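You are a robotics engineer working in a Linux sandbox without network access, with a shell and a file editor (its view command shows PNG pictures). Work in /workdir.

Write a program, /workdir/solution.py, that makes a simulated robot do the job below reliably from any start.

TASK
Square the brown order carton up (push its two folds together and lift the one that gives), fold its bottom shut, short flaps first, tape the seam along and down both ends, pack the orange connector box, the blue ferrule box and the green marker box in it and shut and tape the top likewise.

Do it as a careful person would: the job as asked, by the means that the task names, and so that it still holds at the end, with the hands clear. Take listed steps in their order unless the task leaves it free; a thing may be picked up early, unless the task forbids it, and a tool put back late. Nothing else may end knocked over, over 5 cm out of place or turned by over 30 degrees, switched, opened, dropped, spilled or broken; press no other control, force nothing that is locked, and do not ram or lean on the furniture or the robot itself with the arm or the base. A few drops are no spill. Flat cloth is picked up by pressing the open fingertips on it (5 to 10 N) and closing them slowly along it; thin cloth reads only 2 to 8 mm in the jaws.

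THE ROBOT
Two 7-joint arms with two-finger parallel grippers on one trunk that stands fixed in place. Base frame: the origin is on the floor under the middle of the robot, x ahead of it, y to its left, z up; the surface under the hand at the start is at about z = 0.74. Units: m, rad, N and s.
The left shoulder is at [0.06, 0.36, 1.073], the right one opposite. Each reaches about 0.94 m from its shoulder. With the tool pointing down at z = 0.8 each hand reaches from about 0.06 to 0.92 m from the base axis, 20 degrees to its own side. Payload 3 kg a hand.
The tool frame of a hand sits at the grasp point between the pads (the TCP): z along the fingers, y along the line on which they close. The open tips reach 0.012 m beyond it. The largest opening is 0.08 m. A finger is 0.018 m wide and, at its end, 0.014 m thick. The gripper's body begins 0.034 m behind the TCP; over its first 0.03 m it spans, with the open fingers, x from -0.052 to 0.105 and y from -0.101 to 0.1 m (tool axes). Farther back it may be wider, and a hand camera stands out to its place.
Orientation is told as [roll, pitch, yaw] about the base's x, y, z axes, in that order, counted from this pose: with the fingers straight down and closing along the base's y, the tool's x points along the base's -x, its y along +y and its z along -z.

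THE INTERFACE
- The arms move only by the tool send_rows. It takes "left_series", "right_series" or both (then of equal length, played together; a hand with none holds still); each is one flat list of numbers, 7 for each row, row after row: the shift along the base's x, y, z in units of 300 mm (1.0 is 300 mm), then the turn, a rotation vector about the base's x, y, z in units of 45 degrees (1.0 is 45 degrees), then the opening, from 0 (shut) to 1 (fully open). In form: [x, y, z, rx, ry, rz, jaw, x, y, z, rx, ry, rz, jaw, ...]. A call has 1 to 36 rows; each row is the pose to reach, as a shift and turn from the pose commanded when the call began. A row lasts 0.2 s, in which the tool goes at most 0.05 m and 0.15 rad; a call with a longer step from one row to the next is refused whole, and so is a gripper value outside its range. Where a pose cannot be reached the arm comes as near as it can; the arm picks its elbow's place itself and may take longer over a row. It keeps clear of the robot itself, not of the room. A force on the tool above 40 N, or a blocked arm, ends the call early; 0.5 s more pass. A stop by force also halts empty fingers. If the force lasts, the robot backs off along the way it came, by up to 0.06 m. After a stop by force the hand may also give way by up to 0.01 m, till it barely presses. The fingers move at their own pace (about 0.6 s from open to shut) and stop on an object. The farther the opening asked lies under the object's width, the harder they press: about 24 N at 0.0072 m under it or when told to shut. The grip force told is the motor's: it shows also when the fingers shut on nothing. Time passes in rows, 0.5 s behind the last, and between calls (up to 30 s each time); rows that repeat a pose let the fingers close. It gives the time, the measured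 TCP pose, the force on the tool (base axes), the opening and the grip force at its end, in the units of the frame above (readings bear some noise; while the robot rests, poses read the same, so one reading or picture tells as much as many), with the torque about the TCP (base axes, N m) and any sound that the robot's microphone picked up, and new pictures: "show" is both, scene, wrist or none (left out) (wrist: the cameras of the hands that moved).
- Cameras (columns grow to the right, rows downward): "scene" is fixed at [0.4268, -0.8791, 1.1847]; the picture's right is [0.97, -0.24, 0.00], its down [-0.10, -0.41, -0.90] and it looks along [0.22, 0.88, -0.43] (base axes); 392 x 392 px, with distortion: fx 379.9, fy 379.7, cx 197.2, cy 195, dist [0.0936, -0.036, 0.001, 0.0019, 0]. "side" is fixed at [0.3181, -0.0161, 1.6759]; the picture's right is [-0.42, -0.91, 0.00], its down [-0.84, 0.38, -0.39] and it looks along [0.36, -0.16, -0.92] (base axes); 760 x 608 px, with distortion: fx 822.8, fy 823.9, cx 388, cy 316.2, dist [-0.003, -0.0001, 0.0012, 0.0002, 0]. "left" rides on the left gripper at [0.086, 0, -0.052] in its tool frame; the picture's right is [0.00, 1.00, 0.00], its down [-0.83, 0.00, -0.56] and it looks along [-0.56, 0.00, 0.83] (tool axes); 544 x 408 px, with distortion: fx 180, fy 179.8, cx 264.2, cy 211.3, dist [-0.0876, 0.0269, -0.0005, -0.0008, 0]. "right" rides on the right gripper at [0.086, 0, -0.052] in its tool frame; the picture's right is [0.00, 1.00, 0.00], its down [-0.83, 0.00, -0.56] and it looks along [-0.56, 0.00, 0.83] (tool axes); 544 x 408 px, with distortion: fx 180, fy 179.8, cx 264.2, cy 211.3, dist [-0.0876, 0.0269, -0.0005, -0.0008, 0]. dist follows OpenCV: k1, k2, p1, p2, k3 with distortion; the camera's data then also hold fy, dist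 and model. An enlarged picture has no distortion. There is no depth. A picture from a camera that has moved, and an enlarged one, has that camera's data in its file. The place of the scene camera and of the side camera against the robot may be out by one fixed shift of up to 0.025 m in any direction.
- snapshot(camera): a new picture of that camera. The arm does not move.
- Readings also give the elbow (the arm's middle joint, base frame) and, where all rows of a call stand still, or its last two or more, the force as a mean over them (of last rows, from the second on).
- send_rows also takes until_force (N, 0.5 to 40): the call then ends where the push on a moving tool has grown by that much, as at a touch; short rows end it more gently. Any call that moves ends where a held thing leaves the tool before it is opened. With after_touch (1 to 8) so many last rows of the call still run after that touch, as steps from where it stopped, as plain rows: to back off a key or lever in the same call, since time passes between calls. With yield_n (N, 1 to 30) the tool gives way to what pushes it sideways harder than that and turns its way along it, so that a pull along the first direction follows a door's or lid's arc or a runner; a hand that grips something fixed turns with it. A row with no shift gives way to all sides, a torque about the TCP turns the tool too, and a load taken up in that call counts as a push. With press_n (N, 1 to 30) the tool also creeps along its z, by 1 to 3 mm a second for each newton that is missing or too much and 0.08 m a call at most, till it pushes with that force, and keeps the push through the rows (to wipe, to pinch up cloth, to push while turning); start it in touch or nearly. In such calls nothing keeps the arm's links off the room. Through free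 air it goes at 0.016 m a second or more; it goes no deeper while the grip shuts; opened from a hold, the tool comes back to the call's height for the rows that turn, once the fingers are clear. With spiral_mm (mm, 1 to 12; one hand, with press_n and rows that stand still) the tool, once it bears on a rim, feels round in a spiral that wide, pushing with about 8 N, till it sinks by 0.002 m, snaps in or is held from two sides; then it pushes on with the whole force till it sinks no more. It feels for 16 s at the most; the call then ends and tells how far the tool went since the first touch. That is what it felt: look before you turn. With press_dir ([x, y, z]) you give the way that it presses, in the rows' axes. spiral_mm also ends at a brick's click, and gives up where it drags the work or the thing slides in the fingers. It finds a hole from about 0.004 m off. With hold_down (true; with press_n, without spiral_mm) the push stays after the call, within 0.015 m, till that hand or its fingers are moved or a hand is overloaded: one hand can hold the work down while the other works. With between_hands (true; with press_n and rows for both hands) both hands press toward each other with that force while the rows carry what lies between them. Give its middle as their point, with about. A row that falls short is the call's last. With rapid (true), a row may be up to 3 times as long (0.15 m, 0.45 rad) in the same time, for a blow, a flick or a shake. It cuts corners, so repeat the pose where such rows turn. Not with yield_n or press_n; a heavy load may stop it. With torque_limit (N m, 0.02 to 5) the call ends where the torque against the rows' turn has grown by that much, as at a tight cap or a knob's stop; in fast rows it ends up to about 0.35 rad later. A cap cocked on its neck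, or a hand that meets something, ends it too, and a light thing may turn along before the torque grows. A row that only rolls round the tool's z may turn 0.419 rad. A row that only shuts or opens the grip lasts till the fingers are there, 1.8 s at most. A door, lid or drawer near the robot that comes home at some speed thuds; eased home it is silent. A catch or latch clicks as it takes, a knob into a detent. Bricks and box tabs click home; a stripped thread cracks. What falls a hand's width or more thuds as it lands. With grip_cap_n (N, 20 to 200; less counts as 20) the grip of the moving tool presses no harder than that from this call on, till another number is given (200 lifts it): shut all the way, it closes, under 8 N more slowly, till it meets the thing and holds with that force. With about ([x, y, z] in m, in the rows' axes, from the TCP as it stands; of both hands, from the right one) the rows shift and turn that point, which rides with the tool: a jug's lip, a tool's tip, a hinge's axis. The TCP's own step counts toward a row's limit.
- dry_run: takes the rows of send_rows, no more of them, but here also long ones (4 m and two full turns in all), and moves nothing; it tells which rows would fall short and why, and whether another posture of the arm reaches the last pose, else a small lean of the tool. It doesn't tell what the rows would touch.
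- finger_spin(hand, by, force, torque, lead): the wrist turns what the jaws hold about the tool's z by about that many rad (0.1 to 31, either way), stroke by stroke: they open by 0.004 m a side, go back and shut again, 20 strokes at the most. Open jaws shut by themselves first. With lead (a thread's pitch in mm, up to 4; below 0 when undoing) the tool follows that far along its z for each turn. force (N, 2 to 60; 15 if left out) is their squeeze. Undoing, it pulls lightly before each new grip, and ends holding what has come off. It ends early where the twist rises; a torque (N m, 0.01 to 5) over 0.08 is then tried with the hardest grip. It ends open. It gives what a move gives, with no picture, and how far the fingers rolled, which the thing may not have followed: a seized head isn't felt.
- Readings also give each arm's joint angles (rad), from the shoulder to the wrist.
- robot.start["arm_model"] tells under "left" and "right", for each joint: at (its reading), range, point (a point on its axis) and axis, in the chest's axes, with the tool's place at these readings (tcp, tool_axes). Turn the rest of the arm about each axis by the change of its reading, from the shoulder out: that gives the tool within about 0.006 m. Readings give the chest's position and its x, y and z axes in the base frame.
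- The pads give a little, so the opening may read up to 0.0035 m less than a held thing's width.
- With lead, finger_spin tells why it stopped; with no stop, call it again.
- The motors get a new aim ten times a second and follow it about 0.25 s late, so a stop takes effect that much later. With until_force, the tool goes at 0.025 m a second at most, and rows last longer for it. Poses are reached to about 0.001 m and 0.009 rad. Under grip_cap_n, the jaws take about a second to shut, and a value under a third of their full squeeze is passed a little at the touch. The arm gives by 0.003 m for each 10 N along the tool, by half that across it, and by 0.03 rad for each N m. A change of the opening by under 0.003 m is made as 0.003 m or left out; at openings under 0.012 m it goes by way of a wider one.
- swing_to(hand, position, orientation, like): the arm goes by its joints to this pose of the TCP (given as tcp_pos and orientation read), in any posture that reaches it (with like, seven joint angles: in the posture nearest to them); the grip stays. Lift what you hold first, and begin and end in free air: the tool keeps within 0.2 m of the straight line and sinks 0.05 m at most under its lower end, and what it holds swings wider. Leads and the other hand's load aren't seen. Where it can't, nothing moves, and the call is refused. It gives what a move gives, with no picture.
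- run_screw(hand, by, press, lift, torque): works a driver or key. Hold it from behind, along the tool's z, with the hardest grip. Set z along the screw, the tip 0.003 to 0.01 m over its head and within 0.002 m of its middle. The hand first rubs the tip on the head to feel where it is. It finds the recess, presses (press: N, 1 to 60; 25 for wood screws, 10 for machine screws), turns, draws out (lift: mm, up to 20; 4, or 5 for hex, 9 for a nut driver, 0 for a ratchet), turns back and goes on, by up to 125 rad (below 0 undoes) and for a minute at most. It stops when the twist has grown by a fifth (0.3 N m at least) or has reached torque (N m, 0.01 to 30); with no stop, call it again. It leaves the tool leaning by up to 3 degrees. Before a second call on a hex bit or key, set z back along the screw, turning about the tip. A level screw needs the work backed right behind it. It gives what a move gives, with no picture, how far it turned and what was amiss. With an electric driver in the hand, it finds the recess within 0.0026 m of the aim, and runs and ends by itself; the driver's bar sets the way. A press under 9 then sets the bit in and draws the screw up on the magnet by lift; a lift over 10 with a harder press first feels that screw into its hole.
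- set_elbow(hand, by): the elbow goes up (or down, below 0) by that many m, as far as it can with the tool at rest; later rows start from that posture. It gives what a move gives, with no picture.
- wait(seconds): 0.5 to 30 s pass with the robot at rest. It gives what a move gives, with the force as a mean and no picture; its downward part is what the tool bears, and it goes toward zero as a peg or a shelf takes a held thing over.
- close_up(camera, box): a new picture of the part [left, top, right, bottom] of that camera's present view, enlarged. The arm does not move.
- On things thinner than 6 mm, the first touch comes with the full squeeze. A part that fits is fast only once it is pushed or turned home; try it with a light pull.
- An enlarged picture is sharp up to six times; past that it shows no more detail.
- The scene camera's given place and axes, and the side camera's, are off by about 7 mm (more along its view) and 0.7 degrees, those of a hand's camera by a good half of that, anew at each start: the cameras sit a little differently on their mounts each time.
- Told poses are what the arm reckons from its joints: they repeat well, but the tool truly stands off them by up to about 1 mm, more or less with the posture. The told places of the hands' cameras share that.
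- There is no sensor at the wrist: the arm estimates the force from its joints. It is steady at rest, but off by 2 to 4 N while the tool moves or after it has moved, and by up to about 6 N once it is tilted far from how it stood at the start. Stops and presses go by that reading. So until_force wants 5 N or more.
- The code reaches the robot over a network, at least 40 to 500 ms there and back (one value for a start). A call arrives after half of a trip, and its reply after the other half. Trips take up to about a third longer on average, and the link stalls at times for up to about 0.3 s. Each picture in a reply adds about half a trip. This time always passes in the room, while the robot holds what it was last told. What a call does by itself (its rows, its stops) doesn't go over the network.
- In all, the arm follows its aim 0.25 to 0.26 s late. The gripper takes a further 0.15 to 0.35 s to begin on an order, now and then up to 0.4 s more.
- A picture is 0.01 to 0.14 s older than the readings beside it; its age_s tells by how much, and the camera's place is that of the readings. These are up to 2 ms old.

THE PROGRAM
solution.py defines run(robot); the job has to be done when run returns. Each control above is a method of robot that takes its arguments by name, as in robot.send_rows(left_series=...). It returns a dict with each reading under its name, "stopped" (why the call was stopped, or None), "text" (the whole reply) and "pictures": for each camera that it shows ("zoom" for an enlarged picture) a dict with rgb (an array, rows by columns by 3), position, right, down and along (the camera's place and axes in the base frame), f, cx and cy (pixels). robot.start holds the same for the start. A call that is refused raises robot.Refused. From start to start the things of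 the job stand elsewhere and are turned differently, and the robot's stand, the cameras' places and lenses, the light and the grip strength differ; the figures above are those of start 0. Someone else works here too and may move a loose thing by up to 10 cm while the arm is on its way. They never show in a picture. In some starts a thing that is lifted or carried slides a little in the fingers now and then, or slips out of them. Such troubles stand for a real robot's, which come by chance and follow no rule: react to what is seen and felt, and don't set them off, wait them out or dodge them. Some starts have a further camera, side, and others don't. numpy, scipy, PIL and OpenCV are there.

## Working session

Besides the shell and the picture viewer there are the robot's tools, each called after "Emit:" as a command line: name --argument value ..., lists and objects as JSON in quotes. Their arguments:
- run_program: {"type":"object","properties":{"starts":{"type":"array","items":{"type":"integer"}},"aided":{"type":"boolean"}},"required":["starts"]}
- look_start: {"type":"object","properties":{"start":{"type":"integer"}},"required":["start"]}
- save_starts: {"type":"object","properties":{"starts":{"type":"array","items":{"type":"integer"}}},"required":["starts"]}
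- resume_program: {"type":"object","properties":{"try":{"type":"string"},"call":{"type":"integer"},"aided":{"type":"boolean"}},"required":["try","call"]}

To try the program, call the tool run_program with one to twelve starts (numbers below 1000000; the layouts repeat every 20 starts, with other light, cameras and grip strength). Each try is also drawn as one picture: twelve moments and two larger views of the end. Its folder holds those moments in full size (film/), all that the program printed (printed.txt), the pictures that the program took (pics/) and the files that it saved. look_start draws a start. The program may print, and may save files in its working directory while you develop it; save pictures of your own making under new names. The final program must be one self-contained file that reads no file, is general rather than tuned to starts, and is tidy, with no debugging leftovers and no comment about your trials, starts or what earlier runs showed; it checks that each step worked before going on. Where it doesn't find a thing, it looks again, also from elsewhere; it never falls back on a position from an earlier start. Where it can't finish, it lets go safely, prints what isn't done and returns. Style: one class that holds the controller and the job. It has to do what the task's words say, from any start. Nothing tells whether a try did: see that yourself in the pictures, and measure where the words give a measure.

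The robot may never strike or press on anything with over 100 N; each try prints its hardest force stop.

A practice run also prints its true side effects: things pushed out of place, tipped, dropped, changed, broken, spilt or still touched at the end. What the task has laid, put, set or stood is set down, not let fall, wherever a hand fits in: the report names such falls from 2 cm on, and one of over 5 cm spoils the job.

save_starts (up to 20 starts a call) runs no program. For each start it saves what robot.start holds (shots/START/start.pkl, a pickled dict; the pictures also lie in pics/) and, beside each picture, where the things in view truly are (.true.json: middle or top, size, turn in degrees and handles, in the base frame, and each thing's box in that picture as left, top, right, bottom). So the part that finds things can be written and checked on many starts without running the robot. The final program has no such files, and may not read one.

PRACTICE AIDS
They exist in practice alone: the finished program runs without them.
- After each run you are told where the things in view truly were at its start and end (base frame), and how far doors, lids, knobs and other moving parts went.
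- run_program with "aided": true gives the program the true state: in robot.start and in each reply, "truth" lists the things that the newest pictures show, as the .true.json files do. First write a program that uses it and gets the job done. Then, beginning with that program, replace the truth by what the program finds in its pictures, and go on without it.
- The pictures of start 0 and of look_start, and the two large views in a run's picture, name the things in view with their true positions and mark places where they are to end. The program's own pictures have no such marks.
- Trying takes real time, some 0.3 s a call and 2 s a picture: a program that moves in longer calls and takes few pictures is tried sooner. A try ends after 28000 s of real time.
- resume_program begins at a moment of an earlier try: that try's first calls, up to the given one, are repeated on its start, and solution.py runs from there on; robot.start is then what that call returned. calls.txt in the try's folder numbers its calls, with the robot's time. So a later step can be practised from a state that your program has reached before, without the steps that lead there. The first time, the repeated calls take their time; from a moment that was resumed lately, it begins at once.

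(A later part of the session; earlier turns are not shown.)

```bash
cd /workdir && wc -l src/*.py && cat mkf.sh mkt.sh && cat src/head.py src/ctrl.py
```

```text
  113 src/ctrl.py
  105 src/head.py
  532 src/job.py
  127 src/look.py
  221 src/see.py
  118 src/truth.py
 1216 total
#!/bin/bash
cd /workdir; cat src/head.py src/see.py src/ctrl.py src/look.py src/job.py > solution.py; python3 -m py_compile solution.py
#!/bin/bash
cd /workdir; ./mk.sh src/head.py src/see.py src/ctrl.py src/look.py src/job.py src/truth.py "$@"
"""Squares a folding carton up, tapes its bottom, packs three boxes into it and tapes its top.

Everything is found in the pictures of the two hand cameras, by fitting shape models to them.
Lengths are in metres and angles in degrees, in the robot's base frame.
"""
from contextlib import contextmanager, suppress
from functools import partial
from itertools import product

import cv2
import numpy as np
from scipy.ndimage import binary_closing
from scipy.spatial.transform import Rotation
from scipy.stats import theilslopes

HANDS = ('left', 'right')
X, Y, Z = np.eye(3)
TABLE = 0.74
FAST, BRISK, EASY, SLOW, CREEP = 0.048, 0.03, 0.016, 0.009, 0.005    # way of the tool in one row
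ROW_TURN = 0.145                                                     # turn in one row (rad)
OPENING = 0.08

# The carton, from its middle to the middle of its walls' board.
HALF_LONG, HALF_SHORT, FLAP, BOARD = 0.112, 0.082, 0.08, 0.004
DEPTH, EDGE = 0.1, HALF_LONG + BOARD / 2
LEG = 0.046    # how far the tape goes down an end wall
FLAT_HALF, SLOT = np.array([0.19, 0.13]), -0.03
BOXES = {'green marker box': (0.1, 0.048, 0.032),
         'blue ferrule box': (0.08, 0.05, 0.036),
         'orange connector box': (0.09, 0.052, 0.04)}
# In the order of packing: the hand's lean, the place along the carton and the hand's height at letting go.
PACKING = (('green marker box', 30, 0.06, 0.049), ('blue ferrule box', -25, -0.05, 0.053),
           ('orange connector box', 0, 0.003, 0.054))

# The tape gun in its own frame: x from the handle to the nose, z along the roller.
GUN_HALF_WIDTH, HANDLE_WIDTH, ROLLER_RADIUS = 0.029, 0.022, 0.0125
GUN_GRIP, WRONG_FACE_GRIP = np.array([[-0.042, -0.017, -0.002], [-0.056, 0.017, -0.008]])
ROLL, ROLLER = np.array([0.0364, 0.0093, 0.0]), np.array([0.14, -0.05, 0.0])

# Places that both arms reach well.
FLAT_PLACE = np.array([0.47, 0.02, TABLE])
WORK_PLACE, WORK_HEADING = np.array([0.5, 0.12, TABLE]), 12
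PACK_PLACE = np.array([0.465, 0.11, TABLE])
REST = {'left': np.array([0.45, 0.28, 1.08]), 'right': np.array([0.45, -0.28, 1.08])}
MAKE_WAY, HAND_OVER = np.array([0.44, -0.66, 1.08]), np.array([0.47, -0.18, 1.08])
GUN_WAY, GUN_SPOT = np.array([0.44, -0.25, TABLE + 0.15]), np.array([0.44, -0.26, TABLE])
RIGHT_SHOULDER = np.array([0.06, -0.36, TABLE])
ELBOW_OUT = (-0.2, 0.8, 0.6, 1.5, 0.0, 1.6, -2.5)    # joint angles, the same for either arm
LEVEL_HAND = (0.3, 0.4, -0.2, 2.4, 1.8, 1.4, -0.5)
PARKING = [np.array([x, 0.325, TABLE]) for x in (0.8, 0.72, 0.64)]
LEFT_SIDE, RIGHT_SIDE = (0.52, 0.18), (0.52, -0.5)    # middles of the table that each hand serves
OUTLOOK = {'left': ((0.3, -0.05, 0), (0.7, 0.45, 2)), 'right': ((0.3, -0.65, 0), (0.6, -0.15, 2))}

# How far a guess may be off: a thing's x, y and heading; a camera's place and turn (rad) on its mount.
SPREADS, MOUNT_SPREADS = (0.02, 0.02, 15), (0.002, 0.002, 0.005, 0.004, 0.004, 0.004)


def turn(axis, degrees):
    return Rotation.from_rotvec(np.asarray(axis) * np.radians(degrees)).as_matrix()


def rotvec(rotation):
    return Rotation.from_matrix(rotation).as_rotvec()


def along(heading):
    return turn(Z, heading) @ X


def wrap(angle, period=360):
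    return (angle + period / 2) % period - period / 2


def frame(z, x):
    return np.column_stack([x, np.cross(z, x), z])


def upright(yaw=0):
    """The tool with its fingers down; at yaw 0 they close along y and the camera is behind."""
    return frame(-Z, -along(yaw))


def leaning(toward, lean, camera=-1, down=-Z):
    """The tool with its fingers tipped from `down` to `toward`; camera=1 puts the camera ahead."""
    sin, cos = np.sin(np.radians(lean)), np.cos(np.radians(lean))
    return frame(toward * sin + down * cos, camera * (toward * cos - down * sin))


def to(position=None, rotation=None, jaw=None, pace=FAST):
    """A waypoint; what is left out stays as it was."""
    return position, rotation, jaw, pace


def tip_at(point, rotation, camera=-1, pace=FAST):
    """A waypoint that puts the leading edge of the open fingertips on a point."""
    return to(point - rotation @ (0.009 * camera, 0, 0.012), rotation, 1, pace)


def on_flap(hinge, inward, angle, radius, gap):
    """A point over the outer face of a flap that is folded inward from upright by `angle`."""
    sin, cos = np.sin(np.radians(angle)), np.cos(np.radians(angle))
    return hinge + inward * (radius * sin - gap * cos) + Z * (radius * cos + gap * sin)


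GUN_HOLD = upright(0)    # the tool's axes in the gun's frame


class CartonPacker:
    """Controller and job. A step that fails raises RuntimeError, a slip InterruptedError."""

    def __init__(self, robot):
        self.robot = robot
        self.reading = robot.start
        self.heard = ''
        self.aim = {hand: (*self.pose(hand), 1.0) for hand in HANDS}
        self.failures = RuntimeError, InterruptedError, robot.Refused
        self.mounts = {hand: np.zeros(6) for hand in HANDS}
        self.boxes, self.sizes = {}, dict(BOXES)    # where each box is, and its size as it lies
        self.gun = self.gun_home = self.gun_in_hand = None
        self.gun_side = 1    # -1 if it lies on its wrong face
        self.centre = self.heading = self.height = None    # of the carton
        self.flaps = np.zeros(4)

    # ---------------------------------------------------------------- controller

    def pose(self, hand):
        rotation = Rotation.from_euler('xyz', self.reading[hand + '_orientation']).as_matrix()
        return np.array(self.reading[hand + '_tcp_pos']), rotation @ upright()

    def width(self, hand):
        return self.reading[hand + '_grip_width']

    def adopt_pose(self, hands):
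        """Takes the measured pose for the commanded one, as the robot does after a stop or a press."""
        for hand in hands:
            self.aim[hand] = (*self.pose(hand), self.aim[hand][2])

    def send(self, series, **options):
        self.reading = self.robot.send_rows(**{hand + '_series': rows for hand, rows in series.items()}, **options)
        text, stopped = self.reading['text'], self.reading['stopped']
        self.heard += ' '.join(line for line in text.splitlines() if line.startswith('heard'))
        if stopped or 'press_n' in options or 'out of reach' in text:
            self.adopt_pose(series)
        if stopped and 'left the tool' in stopped:
            raise InterruptedError(stopped)
        if stopped and 'until_force' not in options:
            raise RuntimeError(stopped)

    @staticmethod
    def rows_through(starts, paths):
        """Straight rows through each path's waypoints; all paths pass their n-th waypoint together."""
        now, rows = dict(starts), {key: [] for key in paths}
        for index in range(max(map(len, paths.values()))):
            legs, count = {}, 1
            for key, path in paths.items():
                *goal, pace = path[index] if index < len(path) else to()
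                goal = [old if new is None else new for old, new in zip(now[key], goal)]
                legs[key] = goal[0] - now[key][0], rotvec(goal[1] @ now[key][1].T), goal[2]
                need = max(np.linalg.norm(legs[key][0]) / pace, np.linalg.norm(legs[key][1]) / ROW_TURN)
                count = max(count, int(np.ceil(need - 1e-6)))
            for key, (shift, swing, jaw) in legs.items():
                position, rotation, _ = now[key]
                rows[key] += [(position + shift * part, Rotation.from_rotvec(swing * part).as_matrix() @ rotation, jaw)
                              for part in np.arange(1, count + 1) / count]
                now[key] = rows[key][-1]
        return rows

    @staticmethod
    def as_series(rows, start):
        return [float(number) for position, rotation, jaw in rows
                for number in (*(position - start[0]) / 0.3, *rotvec(rotation @ start[1].T) / (np.pi / 4), jaw)]

    def move(self, left=(), right=(), **options):
        """Leads the hands through their waypoints."""
        paths = {hand: path for hand, path in zip(HANDS, (left, right)) if path}
        self.heard = ''
        while any(paths.values()):
            rows = self.rows_through(self.aim, paths)
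            count = min(36, *map(len, rows.values()))
            for hand in paths:
                turned = [np.linalg.norm(rotvec(row[1] @ self.aim[hand][1].T)) for row in rows[hand][:count]]
                count = next((index for index in range(1, count) if turned[index] > 2.9), count)
            series = {hand: self.as_series(rows[hand][:count], self.aim[hand]) for hand in paths}
            for hand in paths:
                self.aim[hand], paths[hand] = rows[hand][count - 1], [to(*row) for row in rows[hand][count:]]
            self.send(series, **options)

    def reach(self, hand, position):
        """Goes to a position feeling its way; tells whether it got there without a touch."""
        self.move(**{hand: [to(position, pace=EASY)]}, until_force=10)
        return not self.reading['stopped']

    def move_both(self, waypoints, inward, *settings):
        """Mirror-image moves: waypoints(inward, *setting) for the left hand, with -inward for the right."""
        self.move(*([waypoints(side * inward, *setting) for setting in settings] for side in (1, -1)))

    def carry(self, middle, path, force):
        """Carries what is clamped between the hands; the path shifts and turns its middle."""
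        start = (np.zeros(3), np.eye(3), 1.0)
        series = self.as_series(self.rows_through({'middle': start}, {'middle': path})['middle'], start)
        self.send({hand: series for hand in HANDS}, between_hands=True, press_n=force,
                  about=[float(number) for number in middle - self.pose('right')[0]])

    def swing(self, hand, position, rotation, posture):
        """Goes to a pose in free air by the joints, ending near the given posture."""
        self.reading = self.robot.swing_to(
            hand=hand, position=[float(number) for number in position], like=list(posture),
            orientation=[float(number) for number in Rotation.from_matrix(rotation @ upright().T).as_euler('xyz')])
        self.adopt_pose([hand])
        if self.reading['stopped']:
            raise RuntimeError(self.reading['stopped'])

    def untwist(self, *hands):
        """Straight moves slowly wind the upper arm round; this brings the elbow back over the arm."""
        for hand in hands:
            joints = self.reading[hand + '_joint angles']
            if abs(joints[2]) > 0.4:
                self.swing(hand, *self.aim[hand][:2], (joints[0] + joints[2], 0, 0, 2.3, 0, 0.9, joints[6]))
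```

```bash
cd /workdir && cat src/job.py
```

```text
    # ---------------------------------------------------------------- the small boxes

    def pick_box(self, name, lean, depth):
        """Takes a box across its width with the left hand, looking again on the way down to it."""
        for attempt in range(6):
            centre, heading = self.boxes[name]
            heading = wrap(heading + 75, 180) - 75
            self.move([to(centre + Z * max(0.13, self.aim['left'][0][2] - TABLE), upright(heading), 1), to(centre + Z * 0.13)])
            self.find_box(name)
            (centre, seen), (_, width, height) = self.boxes[name], self.sizes[name]
            grip, jaw = centre + Z * (height - depth), (width + (0.015 if attempt < 2 else 0.009)) / OPENING
            if np.linalg.norm(self.aim['left'][0] - centre - Z * 0.13) > 0.03:
                continue
            self.move([to(grip + Z * (depth + 0.028), leaning(-along(heading + wrap(seen - heading, 180)), lean, 1), jaw)])
            if self.reach('left', grip) and self.box_between_fingers(name):
                self.move([to(jaw=0)])
                if abs(self.width('left') - width) < 0.008:
                    return grip
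            self.move([to(jaw=jaw), to(grip + Z * 0.1)])
        raise RuntimeError('could not take the ' + name)

    def carry_box(self, name, path):
        """Leads the held box along a path and tells whether it stayed in the hand; if not, finds it."""
        try:
            self.move(path)
            return True
        except InterruptedError:
            below = self.aim['left'][0] * (1, 1, 0) + Z * TABLE
            self.move([to(below + Z * 0.3, jaw=1)])
            self.boxes[name] = below, self.boxes[name][1]
            self.find_box(name)
            return False

    def park_box(self, name):
        def room(place):
            return min(np.linalg.norm(place - centre) for other, (centre, _) in self.boxes.items() if other != name)

        grip = self.pick_box(name, 0, 0.011)
        place = next((place for place in PARKING if room(place) > 0.075), max(PARKING, key=room))
        goal = place + Z * (grip[2] - TABLE + 0.001)
        self.boxes[name] = place, -90
        return self.carry_box(name, [to(grip + Z * 0.05), to(goal + Z * 0.05, upright(-90)), to(goal + Z * 0.008),
                                     to(goal, pace=SLOW), to(jaw=0.88), to(goal + Z * 0.09)])

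    def clear_work_place(self):
        for name in sorted(BOXES, key=lambda name: np.linalg.norm(self.boxes[name][0] - PARKING[1])):
            self.repeat(partial(self.park_box, name), 'could not set the %s aside' % name)

    # ---------------------------------------------------------------- squaring up

    def lay_flat_carton(self):
        """Slides the flat carton before the robot, with the fold that gives to the right."""
        def press(inward, part, height, pace):
            spot = turn(Z, swing * part) @ inward
            return to(self.centre + (FLAT_PLACE - self.centre) * part - spot * reach + Z * (height + 0.012),
                      leaning(spot, 0), 0, pace)

        for _ in range(7):
            self.find_flat_carton()
            swing = wrap(-90 - self.heading)
            if abs(swing) < 4 and np.linalg.norm(self.centre - FLAT_PLACE) < 0.02:
                return
            swing = np.clip(swing, -50, 50)
            inward = along(-90 - swing / 2)
            reach = 1 / np.max(np.abs(turn(Z, -self.heading) @ inward)[:2] / (FLAT_HALF - 0.035))
            self.move_both(press, inward, (0, 0.09, FAST), (0, 0.02, FAST), (0, 0.007, CREEP),
                           (0.5, 0.007, EASY), (1, 0.007, EASY), (1, 0.06, FAST))
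            self.centre, self.heading = FLAT_PLACE, self.heading + swing
        raise RuntimeError('could not slide the flat carton into place')

    def square_up(self):
        """Pushes the folds together, lifts the one that gives and folds it past square to tire the creases."""
        self.lay_flat_carton()
        right = along(self.heading)
        floor = self.centre - right * 0.08    # middle of the wall that stays on the table

        def stop(place, height, lean, pace=FAST):
            return tip_at(floor + right * place + Z * height, leaning(right, lean), pace=pace)

        def fold(place, height, lean, pace=FAST):
            return tip_at(floor + right * place + Z * height, leaning(-right, lean), pace=pace)

        def lift(angle, bite, sag, lean, pace=SLOW):
            sin, cos = np.sin(np.radians(angle)), np.cos(np.radians(angle))
            return fold(0.11 + 0.16 * cos - bite, 0.003 + 0.16 * sin - sag, lean, pace)

        self.move([stop(-0.125, 0.06, 0), stop(-0.122, 0.015, 8), stop(-0.122, 0.0037, 8, CREEP),
                   stop(-0.105, 0.0037, 8, 0.003)],
                  [fold(0.285, 0.06, 0), fold(0.282, 0.015, 8), fold(0.282, 0.008, 8), fold(0.263, 0.008, 8)])
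        self.move([to()] * 5 + [stop(-0.108, 0.009, 20), stop(-0.11, 0.015, 33), to()],
                  [lift(8, 0.007, 0, 8), lift(15, 0.005, 0.001, 8), lift(25, 0.002, 0.002, 8), lift(35, 0, 0.003, 8),
                   lift(45, -0.002, 0.004, 8), lift(60, -0.003, 0.005, 0), lift(75, -0.004, 0.006, -8),
                   lift(88, -0.005, 0.006, -17)])
        self.move([stop(-0.2, 0.05, 30), stop(-0.25, 0.18, 10)])
        self.move(right=[*(lift(angle, -0.005, 0.005, -17, 0.012) for angle in (100, 115, 126)),
                         *(lift(angle, -0.012, 0.001, -17, EASY) for angle in (115, 100, 85)),
                         lift(70, -0.012, 0.001, -10, EASY), lift(60, -0.03, -0.04, 0, BRISK)])
        self.centre = floor + right * 0.01
        found = self.fit_carton(self.overlook(self.centre, 0.33), sleeve_model, (60,), (15,))
        return found is not None and found[0] > 45

    # ---------------------------------------------------------------- handling the carton

    def axes(self, height=0.0):
        """The carton's middle at a height, its long axis (away from the robot) and its short one (to the left)."""
        return self.centre + Z * height, along(self.heading), along(self.heading + 90)

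    @staticmethod
    def clamp(axis, inward, middle, half, roll, lean, pace=FAST):
        """A hand lying nearly level against a wall, rolled about the axis between the hands."""
        return tip_at(middle - inward * half, leaning(inward, lean, 1, turn(axis, roll) @ -Z), 1, pace)

    def level_hands(self, axis, middle):
        """Brings both hands, lying nearly level, to either side above a point."""
        for hand, side in zip(HANDS, (1, -1)):
            self.swing(hand, *self.clamp(axis, side * axis, middle + Z * 0.1, 0.19, 45, 65)[:2], LEVEL_HAND)

    def stand_up(self):
        """Squeezes the lying sleeve square and stands it on its top flaps."""
        right = along(self.heading)
        middle, goal = self.centre + Z * 0.09, FLAT_PLACE + (0.03, 0.06, 0.1315)
        shift, clamp = goal - middle, partial(self.clamp, right)
        self.level_hands(right, middle)
        self.move_both(clamp, right, (middle + Z * 0.01, 0.16, 45, 77),
                       (middle, 0.14, 45, 77, EASY), (middle, 0.11, 45, 77, CREEP))
        self.carry(middle, [to(Z * 0.04, pace=EASY), to(Z * 0.08, turn(right, -30), pace=0.02),
                            to(shift / 2 + Z * 0.06, turn(right, -60), pace=0.02),
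                            to(shift + Z * 0.02, turn(right, -90), pace=0.02), to(shift + Z * 0.004, pace=SLOW)], 15)
        self.move_both(clamp, right, (goal, 0.109, -45, 77, 0.003), (goal, 0.122, -45, 77, CREEP),
                       (goal, 0.17, -45, 77), (goal + Z * 0.12, 0.2, -45, 50))
        self.centre, self.heading = on_table((*goal[:2], self.heading + 180))
        self.height = FLAP + DEPTH + 0.0055
        self.find_carton(0, 0)

    def turn_by_flap(self):
        """Takes the carton by its near long flap, which still stands up, and turns it to the work place."""
        def flap(part, rise, pace):
            heading = self.heading + (WORK_HEADING - self.heading) * part
            centre = self.centre + (WORK_PLACE - self.centre) * part
            return to(centre + along(heading + 90) * HALF_SHORT + Z * (self.height + FLAP - 0.022 + rise),
                      upright(heading - 180), pace=pace)

        self.move([to(*flap(0, 0.06, FAST)[:2], 0.6), flap(0, 0, BRISK), to(jaw=0)], [to(REST['right'])])
        turned = self.width('left') > 0.001
        with suppress(InterruptedError):
            if turned:
                self.move([flap(0, 0.003, FAST), *(flap(part, 0.003, EASY) for part in (0.25, 0.5, 0.75, 1)), flap(1, 0, FAST)])
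        self.move([to(jaw=0.6), to(self.aim['left'][0] + Z * 0.06)])
        if turned:
            position, rotation, _ = self.aim['left']
            self.heading = np.degrees(np.arctan2(rotation[1, 0], rotation[0, 0]))
            self.centre = position * (1, 1, 0) + Z * TABLE - along(self.heading + 90) * HALF_SHORT
        self.find_carton(0, 0)
        return np.linalg.norm(self.centre - WORK_PLACE) < 0.035 and abs(self.heading - WORK_HEADING) < 12

    def shift(self):
        """Cages two opposite corners in the open fingers and slides the carton toward the work place and heading."""
        swing = WORK_HEADING - self.heading
        if np.linalg.norm(self.centre - WORK_PLACE) < 0.02 and abs(swing) < 7:
            return True
        swing /= 1 + abs(swing) // 105
        half = np.array([HALF_LONG, HALF_SHORT, 0]) + BOARD / 2

        def cage(signs, part, gap, rise, pace):
            rotation = turn(Z, self.heading + swing * part)
            corner = self.centre + (WORK_PLACE - self.centre) * part + rotation @ (signs * half)
            inward = -rotation @ signs / np.sqrt(2)
            return to(corner + inward * (0.031 - gap) + Z * (self.height - 0.014 + rise), leaning(inward, 0), 1, pace)

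        corners = [np.array([x, y, 0]) for x in (1, -1) for y in (1, -1)]
        leftmost = max(corners, key=lambda signs: Y @ turn(Z, self.heading + swing / 2) @ (signs * half))
        self.move_both(cage, leftmost, (0, 0.016, 0.1, FAST), (0, 0.016, 0, BRISK), (0, 0.001, 0, CREEP),
                       *((part, 0.001, 0, EASY) for part in np.arange(1, 7) / 6), (1, 0.012, 0, SLOW), (1, 0.016, 0.1, FAST))
        self.centre, self.heading = WORK_PLACE, self.heading + swing
        self.find_carton(*self.flaps[:2])
        return False

    def turn_over(self):
        """Rolls the carton onto its far end and on onto its taped bottom."""
        middle, ahead, left = self.axes(0.125)
        right, clamp = -left, partial(self.clamp, -left)

        def roll(middle, goal):
            shift = goal - middle
            self.carry(middle, [to(Z * 0.03, pace=EASY), to(Z * 0.055, turn(right, -30), pace=0.02),
                                to(shift / 2 + Z * 0.058, turn(right, -60), pace=0.02),
                                to(shift + Z * 0.02, turn(right, -90), pace=0.02),
                                to(shift + Z * 0.004, pace=SLOW)], 12)

        self.level_hands(right, middle)
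        self.move_both(clamp, right, (middle, 0.13, 45, 77),
                       (middle, 0.1, 45, 77, EASY), (middle, 0.081, 45, 77, CREEP))
        on_end = PACK_PLACE + Z * 0.1145
        roll(middle, on_end)
        middle, goal = on_end - ahead * 0.012 + Z * 0.015, PACK_PLACE + Z * 0.071 + ahead * 0.015
        self.move_both(clamp, right, (on_end, 0.08, -45, 77, 0.003), (on_end, 0.1, -45, 77, CREEP))
        self.adopt_pose(HANDS)
        self.move_both(clamp, right, (on_end + Z * 0.02, 0.11, -45, 77), (middle + Z * 0.02, 0.11, 22, 77),
                       (middle + Z * 0.02, 0.11, 90, 77), (middle, 0.1, 90, 77, EASY), (middle, 0.081, 90, 77, CREEP))
        roll(middle, goal)
        self.move_both(clamp, right, (goal, 0.08, 0, 77, 0.003), (goal, 0.1, 0, 77, CREEP), (goal, 0.13, 0, 77),
                       (goal + Z * 0.18, 0.19, -30, 50))
        self.centre, self.height = PACK_PLACE, DEPTH + 0.008
        self.find_carton(0, 0)

    # ---------------------------------------------------------------- the flaps

    def long_flap(self, inward, angle, radius, pace=SLOW):
        """A waypoint with both fingertips on the outside of a long flap."""
        hinge, rotation = self.centre + Z * (self.height - 0.0045) - inward * HALF_SHORT, leaning(inward, 40)
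        return to(on_flap(hinge, inward, angle, radius, 0.0135) - rotation[:, 2] * 0.003, rotation, 1, pace)

    def press_long_flaps(self, *approach):
        """Creases both long flaps down; they spring back half way."""
        self.move_both(self.long_flap, -self.axes()[2], *approach, (75, 0.055), (90, 0.055), (90, 0.055),
                       (60, 0.056, 0.02), (30, 0.06, 0.02), (0, 0.13, FAST))
        self.find_carton(90, 43)
        if min(self.flaps[::2]) < 50 or min(self.flaps[1::2]) < 20:
            raise RuntimeError('the flaps do not stay folded')

    def fold_bottom(self):
        """Folds the short flaps in, so far that they stay down, and then the long flaps over them."""
        def short_flap(inward, angle, radius, lean=12, pace=SLOW):
            fingers = leaning(inward, lean)[:, 2]
            tip = on_flap(self.centre + Z * (self.height - 0.0085) - inward * HALF_LONG, inward, angle, radius, 0.01)
            return to(tip + leaning(inward, lean)[:, 0] * 0.047 - fingers * 0.004,
                      frame(fingers, np.cross(inward, Z)), 1, pace)

        self.move_both(short_flap, -self.axes()[1], (-30, 0.11, 12, FAST), (-15, 0.06, 12, BRISK), (0, 0.06),
                       (30, 0.058), (60, 0.05), (90, 0.045), (110, 0.042), (130, 0.04, 6), (150, 0.037, 3),
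                       (160, 0.035, 0), (168, 0.035, 0), (140, 0.035, 3, EASY), (100, 0.04, 8, EASY),
                       (70, 0.04, 12, EASY), (30, 0.05, 12, BRISK), (0, 0.12, 12, FAST))
        self.press_long_flaps((-15, 0.17, FAST), (-40, 0.12, FAST), (-20, 0.06, BRISK), (0, 0.06), (20, 0.06), (40, 0.058), (60, 0.056))

    def spread_top(self):
        """Bends the top flaps outward, so that a hand gets down to the carton's floor."""
        def inside(half, inward, angle, radius, gap=0.0125, pace=SLOW):
            hinge = self.centre + Z * (self.height - 0.006) - inward * half
            return to(on_flap(hinge, inward, angle, radius, -gap), leaning(inward, 22), 1, pace)

        way = [(0, 0.13, 0.028, FAST), (0, 0.073, 0.028, BRISK), (0, 0.073), (-25, 0.072), (-45, 0.063), (-70, 0.058),
               (-92, 0.058), (-60, 0.06, 0.0125, 0.02), (-30, 0.08, 0.0125, BRISK), (0, 0.15, 0.0125, FAST)]
        _, ahead, left = self.axes()
        self.move_both(partial(inside, HALF_SHORT), -left, *way)
        self.move_both(partial(inside, HALF_LONG), -ahead, *way)
        self.find_carton(-44, -44)
        return max(self.flaps) < -25

    def fold_top(self):
        """Folds the short flaps in and holds them there while the first long flap comes over them."""
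        def short_flap(inward, angle, radius, pace=SLOW):
            hinge = self.centre + Z * (self.height - 0.008) - inward * HALF_LONG
            rotation = leaning(inward, 25, -np.sign(inward[0]))
            return to(on_flap(hinge, inward, angle, radius, 0.0135) - rotation[:, 2] * 0.003, rotation, 1, pace)

        self.move_both(short_flap, -self.axes()[1], (-35, 0.15, FAST), (-52, 0.11, FAST), (-55, 0.075, EASY), (-40, 0.066),
                       (-20, 0.062), (0, 0.06), (30, 0.058), (60, 0.052), (90, 0.047), (118, 0.045),
                       (90, 0.047, EASY), (50, 0.055, EASY), (10, 0.08, BRISK), (-10, 0.15, FAST))
        self.find_carton(56, -44)
        if min(self.flaps[::2]) < 30:
            raise RuntimeError('the short flaps do not stay folded')
        top, _, left = self.axes(self.height)
        hold = top + left * 0.04
        reach = [(-50, 0.15, FAST), (-75, 0.11, FAST)]
        rise = [(-72, 0.062, EASY), (-45, 0.06), (-20, 0.06), (0, 0.06), (20, 0.06), (40, 0.058), (60, 0.056), (72, 0.055)]
        self.move([to(hold + Z * 0.14, frame(-Z, left), 1), to(hold + Z * 0.07), to(hold + Z * 0.006, pace=SLOW)],
                  [self.long_flap(left, *setting) for setting in reach])
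        self.move(right=[self.long_flap(left, *setting) for setting in rise])
        self.move([to(hold + left * 0.015 + Z * 0.1, pace=BRISK), *(self.long_flap(-left, *setting) for setting in reach + rise)])
        self.press_long_flaps()

    # ---------------------------------------------------------------- packing

    def pack_box(self, name, lean, place, height):
        """Sets a box on the carton's floor; the hand leans to clear the end walls."""
        floor, ahead, left = self.axes()
        offset = self.boxes[name][0] - floor
        if abs(offset @ ahead) < HALF_LONG and abs(offset @ left) < HALF_SHORT:
            print('the %s slipped out of the fingers into the carton' % name)
            return True
        grip = self.pick_box(name, 17, 0.002)
        goal = floor + ahead * place + left * 0.005 + Z * (height + self.sizes[name][2] - BOXES[name][2])
        hold = turn(left, -lean) @ leaning(left, 17, 1)
        return self.carry_box(name, [
            to(grip + Z * 0.05), to(grip * (1, 1, 0) + Z * (TABLE + 0.21)), to(goal + Z * 0.16, hold), to(goal + Z * 0.03),
            to(goal + Z * 0.01, pace=SLOW), to(goal, pace=CREEP), *[to(jaw=self.sizes[name][1] / OPENING + 0.11)] * 5,
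            to(goal - hold[:, 2] * 0.02, pace=EASY), to(goal + Z * 0.2)])

    def pack(self):
        self.repeat(self.spread_top, 'the top flaps do not stay spread')
        self.move(right=[to(REST['right'], upright())])
        for name, *setting in PACKING:
            self.repeat(partial(self.pack_box, name, *setting), 'could not pack the ' + name)
        missing = set(BOXES) - self.boxes_inside(self.find_carton(-44, -44))
        if missing:
            raise RuntimeError('not in the carton: ' + ', '.join(missing))

    # ---------------------------------------------------------------- the tape gun

    def gun_grip(self):
        """Where the fingers take the gun as it lies, and the same point in the gun's frame."""
        (centre, heading), grip = self.gun, GUN_GRIP if self.gun_side > 0 else WRONG_FACE_GRIP
        return centre + turn(Z, heading) @ grip + Z * GUN_HALF_WIDTH, grip

    def over_gun(self, hand):
        """Looks at the gun from above its handle; tells whether it still lies as it did."""
        (centre, heading), side = self.gun, self.gun_side
        self.move(**{hand: [to(self.gun_grip()[0] + Z * 0.17, upright(heading), 1)]})
        self.find_gun(hand)
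        return np.linalg.norm(self.gun[0] - centre) < 0.03 and abs(wrap(self.gun[1] - heading)) < 30 and self.gun_side == side

    def take_gun(self, hand):
        """Takes the gun by its handle; tells whether the hand has it."""
        if not self.over_gun(hand):
            return False
        place, grip = self.gun_grip()
        self.move(**{hand: [to(place + Z * 0.055, upright(self.gun[1]), 0.6)]})
        if self.reach(hand, place) and self.grip_handle(hand, grip):
            self.gun_home = self.gun_home or self.gun
            return True
        self.move(**{hand: [*[to(jaw=0.6)] * 3, to(place + Z * 0.1)]})
        return False

    def grip_handle(self, hand, grip):
        self.move(**{hand: [to(jaw=0)]})
        self.gun_in_hand = grip, GUN_HOLD
        return abs(self.width(hand) - HANDLE_WIDTH) < 0.004

    def gun_at(self, roller, rotation, pace=FAST):
        """A waypoint that brings the gun's roller to a point, with the gun's axes as given."""
        grip, hold = self.gun_in_hand
        return to(roller + rotation @ (grip - ROLLER), rotation @ hold, pace=pace)

    def on_seam(self, place, height, pitch, pace=FAST, aside=0.0):
        """The roller by the seam: `place` counts toward the robot, and at pitch 90 the nose is down."""
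        top, ahead, left = self.axes(self.height)
        nose = turn(left, -pitch) @ -ahead
        return self.gun_at(top - ahead * place - left * aside + Z * height, frame(-left, nose), pace)

    def lay_gun_down(self, hand, centre, heading, *way):
        rotation = turn(Z, heading)
        roller = centre + rotation @ ROLLER + Z * GUN_HALF_WIDTH
        self.move(**{hand: [*way, self.gun_at(roller + Z * 0.03, rotation), self.gun_at(roller + Z * 0.002, rotation, 0.012),
                            *[to(jaw=0.6)] * 3, self.gun_at(roller + Z * 0.12, rotation)]})
        self.gun = centre, heading

    def put_gun_back(self):
        self.lay_gun_down('right', *self.gun_home, to(GUN_WAY, upright(self.gun_home[1])))

    def pass_gun(self):
        """The left hand, which holds the gun from its wrong face, hands it to the right one nose down."""
        grip = HAND_OVER + Z * 0.033
        self.move([to(GUN_WAY, upright(45)), to(HAND_OVER, frame(-Y, Z))])
        self.move(right=[to(grip - Y * 0.2, frame(Y, Z), 0.8), to(grip - Y * 0.06), to(grip, pace=EASY)])
        if not self.grip_handle('right', GUN_GRIP - X * 0.047):
            raise RuntimeError('could not pass the tape gun on')
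        self.move([*[to(jaw=0.8)] * 5, to(HAND_OVER + Y * 0.1, pace=BRISK), to(REST['left'], upright())])
        self.gun_side = 1

    def gun_is_home(self):
        """Tells whether the gun lies as it was found; if not, brings it nearer to that.

        The left hand helps where the gun lies on its wrong face, too near for the right arm or turned away from it.
        """
        place, heading = self.gun_grip()[0], wrap(self.gun[1])
        handy = self.gun_side > 0 and heading > -55 and np.linalg.norm(place - RIGHT_SHOULDER) > 0.31
        hand = 'right' if handy or heading > 40 or place[1] < -0.4 else 'left'
        if hand == 'left':
            self.move(right=[to(MAKE_WAY, upright())])
            self.untwist('right')
        elif not self.over_gun(hand):
            return False
        (centre, heading), home = self.gun, self.gun_home
        if self.gun_side > 0 and np.linalg.norm(centre - home[0]) < 0.025 and abs(wrap(heading - home[1])) < 15:
            return True
        if self.take_gun(hand):
            with self.minding_gun():
                self.move(**{hand: [to(self.aim[hand][0] + Z * 0.03, pace=BRISK)]})
                if (hand, self.gun_side) == ('left', -1):
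                    self.pass_gun()
                    self.put_gun_back()
                else:
                    self.lay_gun_down(hand, *(home if (hand, self.gun_side) == ('right', 1) else (GUN_SPOT, 0)))
        if hand == 'left':
            self.move([to(self.aim[hand][0] * (1, 1, 0) + Z * REST[hand][2]), to(REST[hand], upright())])
            self.untwist(*HANDS)
        return False

    @contextmanager
    def minding_gun(self):
        """If the gun slips out of a hand, takes both hands clear and looks where it fell."""
        try:
            yield
        except InterruptedError as slip:
            below = self.aim['left' if 'left hand' in str(slip) else 'right'][0] * (1, 1, 0) + Z * TABLE
            self.move(*([to(self.aim[hand][0] + (0, side * 0.06, 0.1), jaw=1), to(REST[hand], upright())]
                        for hand, side in zip(HANDS, (1, -1))))
            self.untwist(*HANDS)
            self.gun = below, self.gun[1]
            self.find_gun('right')

    # ---------------------------------------------------------------- taping

    def hold_flaps(self):
        """The left hand presses both long flaps down at the far end, a finger on each."""
        top, ahead, _ = self.axes(self.height)
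        self.swing('left', top + ahead * 0.098 + Z * 0.17, leaning(-ahead, 45), ELBOW_OUT)
        self.move([to(top + ahead * 0.098 + Z * height, None, jaw, pace) for height, jaw, pace in (
            (0.058, 1, FAST), (0.032, 0.85, SLOW), (0.017, 0.7, SLOW), (0.008, 0.6, CREEP))])

    def roller_on_seam(self):
        """Where the roller is, as place and height in the terms of on_seam."""
        top, ahead, _ = self.axes(self.height)
        (position, rotation, _), (grip, hold) = self.aim['right'], self.gun_in_hand
        roller = position + rotation @ hold.T @ (ROLLER - grip)
        return (top - roller) @ ahead, (roller - top)[2]

    def bring_gun(self):
        """Carries the gun to the carton's side; tells whether it still sits well enough in the fingers."""
        lifted, at_first = self.aim['right'][0] + Z * 0.05, self.handle_in_fingers()
        self.move(right=[to(lifted, pace=BRISK), to(GUN_WAY), self.on_seam(0.05, 0.045, 115, aside=0.15)])
        rise, tip = self.handle_in_fingers() - at_first
        self.gun_in_hand = GUN_GRIP - turn(Y, -tip) @ Z * rise, turn(Y, -tip) @ GUN_HOLD
        return tip < 10

    def tape_along(self):
        """Rolls tape on from beyond the seam's middle to its near end."""
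        seam = self.on_seam
        self.move(right=[seam(0.02, 0.04, 112), seam(-0.025, 0.033, 112, BRISK), seam(-0.025, 0.026, 112, SLOW)])
        self.move(right=[to()] * 14 + [seam(0.005, 0.026, 97, SLOW), seam(EDGE - 0.009, 0.026, 97, SLOW)],
                  press_n=11, press_dir=[0, 0, -1])
        self.gun_in_hand[0][0] -= self.roller_on_seam()[1] - ROLLER_RADIUS

    def tape_down(self):
        """Leads the tape round the edge and down the near wall while the left hand backs the far one, and cuts it."""
        top, ahead, _ = self.axes(self.height)
        seam = self.on_seam

        def back(gap, height, pace):
            return tip_at(top + ahead * (EDGE + gap) + Z * height, leaning(-ahead, 45), pace=pace)

        def corner(angle, radius):
            sin, cos = np.sin(np.radians(angle)), np.cos(np.radians(angle))
            return seam(EDGE + radius * sin, radius * cos, 97 + 69 * angle / 90, CREEP)

        self.move([to(), back(-0.02, 0.025, EASY), back(0.014, 0.012, EASY), back(0.012, -0.024, EASY),
                   back(0.001, -0.024, CREEP)],
                  [corner(0, 0.013), corner(30, 0.014), corner(60, 0.015), corner(90, 0.016)])
        self.adopt_pose(['right'])
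        self.move(right=[seam(EDGE + 0.015, -0.006, 166, CREEP)])
        self.move(right=[to()] * 15 + [seam(EDGE + 0.015, -LEG, 166, 0.004), to()],
                  press_n=13, press_dir=[float(number) for number in ahead])
        wall = self.roller_on_seam()[0] + 0.003
        for last in (129, 121, 113):
            self.move(right=[*(seam(wall, -LEG, last + more) for more in (16, 8, 0)), to()])
            if 'snap' in self.heard:
                break
        self.move([back(0.015, -0.024, EASY), back(0.015, 0.1, FAST)],
                  [seam(0.15, -LEG, 130, EASY), seam(0.15, 0.01, 105), seam(0.08, 0.02, 120, aside=0.17)])
        self.adopt_pose(HANDS)

    def tape_near_half(self):
        """Lays one strip and puts the gun back; tells whether the strip shows on the seam and the wall."""
        self.repeat(self.shift, 'could not slide the carton into place', 6)
        self.move(right=[to(REST['right'])])
        self.hold_flaps()
        self.repeat(partial(self.take_gun, 'right'), 'could not take the tape gun')
        with self.minding_gun():
            if self.bring_gun():
                self.tape_along()
                self.tape_down()
            self.put_gun_back()
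        self.repeat(self.gun_is_home, 'could not put the tape gun back', 10)
        self.move(right=[to(REST['right'], upright())])
        return self.near_half_taped(self.find_carton(90, 90, back=0.08)[1:])

    def tape(self):
        """One strip toward each end, with a half turn of the carton between them; they overlap in the middle."""
        for half_turn in (0, 180):
            self.heading += half_turn
            self.repeat(self.tape_near_half, 'the tape does not stick', 6)

    # ---------------------------------------------------------------- the whole job

    @staticmethod
    def repeat(step, complaint, tries=4):
        """Repeats a step till it tells that it has worked."""
        if not any(step() for _ in range(tries)):
            raise RuntimeError(complaint)

    def erect(self):
        self.survey()
        self.clear_work_place()
        self.repeat(self.square_up, 'the carton does not open')
        self.stand_up()
        self.repeat(self.turn_by_flap, 'could not turn the carton to the work place')

    def let_go(self):
        """Sets down what the hands hold and takes them clear."""
        def retreat(position, rotation, _):
            clear = position - rotation[:, 2] * 0.04
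            return [*[to(jaw=1)] * 4, to(clear, pace=EASY), to(clear + Z * max(0.0, 1.1 - clear[2]), pace=BRISK)]

        for hand in HANDS:
            with suppress(*self.failures):
                self.adopt_pose([hand])
                if self.width(hand) > 0.015 and self.reading[hand + '_grasp_force'] > 10:
                    if hand == 'right':
                        self.move(right=[to(self.aim[hand][0] + Z * 0.05, pace=EASY)])
                        self.put_gun_back()
                    else:
                        self.reach(hand, self.aim[hand][0] * (1, 1, 0) + Z * (TABLE + 0.02))
        with suppress(*self.failures):
            self.move(*(retreat(*self.aim[hand]) for hand in HANDS))

    def run(self):
        steps = [('square the carton up', self.erect), ('fold the bottom', self.fold_bottom), ('tape the bottom', self.tape),
                 ('turn the carton over', self.turn_over), ('pack the boxes', self.pack),
                 ('fold the top', self.fold_top), ('tape the top', self.tape)]
        for index, (_, step) in enumerate(steps):
            try:
                step()
            except self.failures as trouble:
                self.let_go()
                print('Stopped: %s. Not done: %s.' % (trouble, ', '.join(name for name, _ in steps[index:])))
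                return
        print('The carton is packed and taped.')


def run(robot):
    CartonPacker(robot).run()
```

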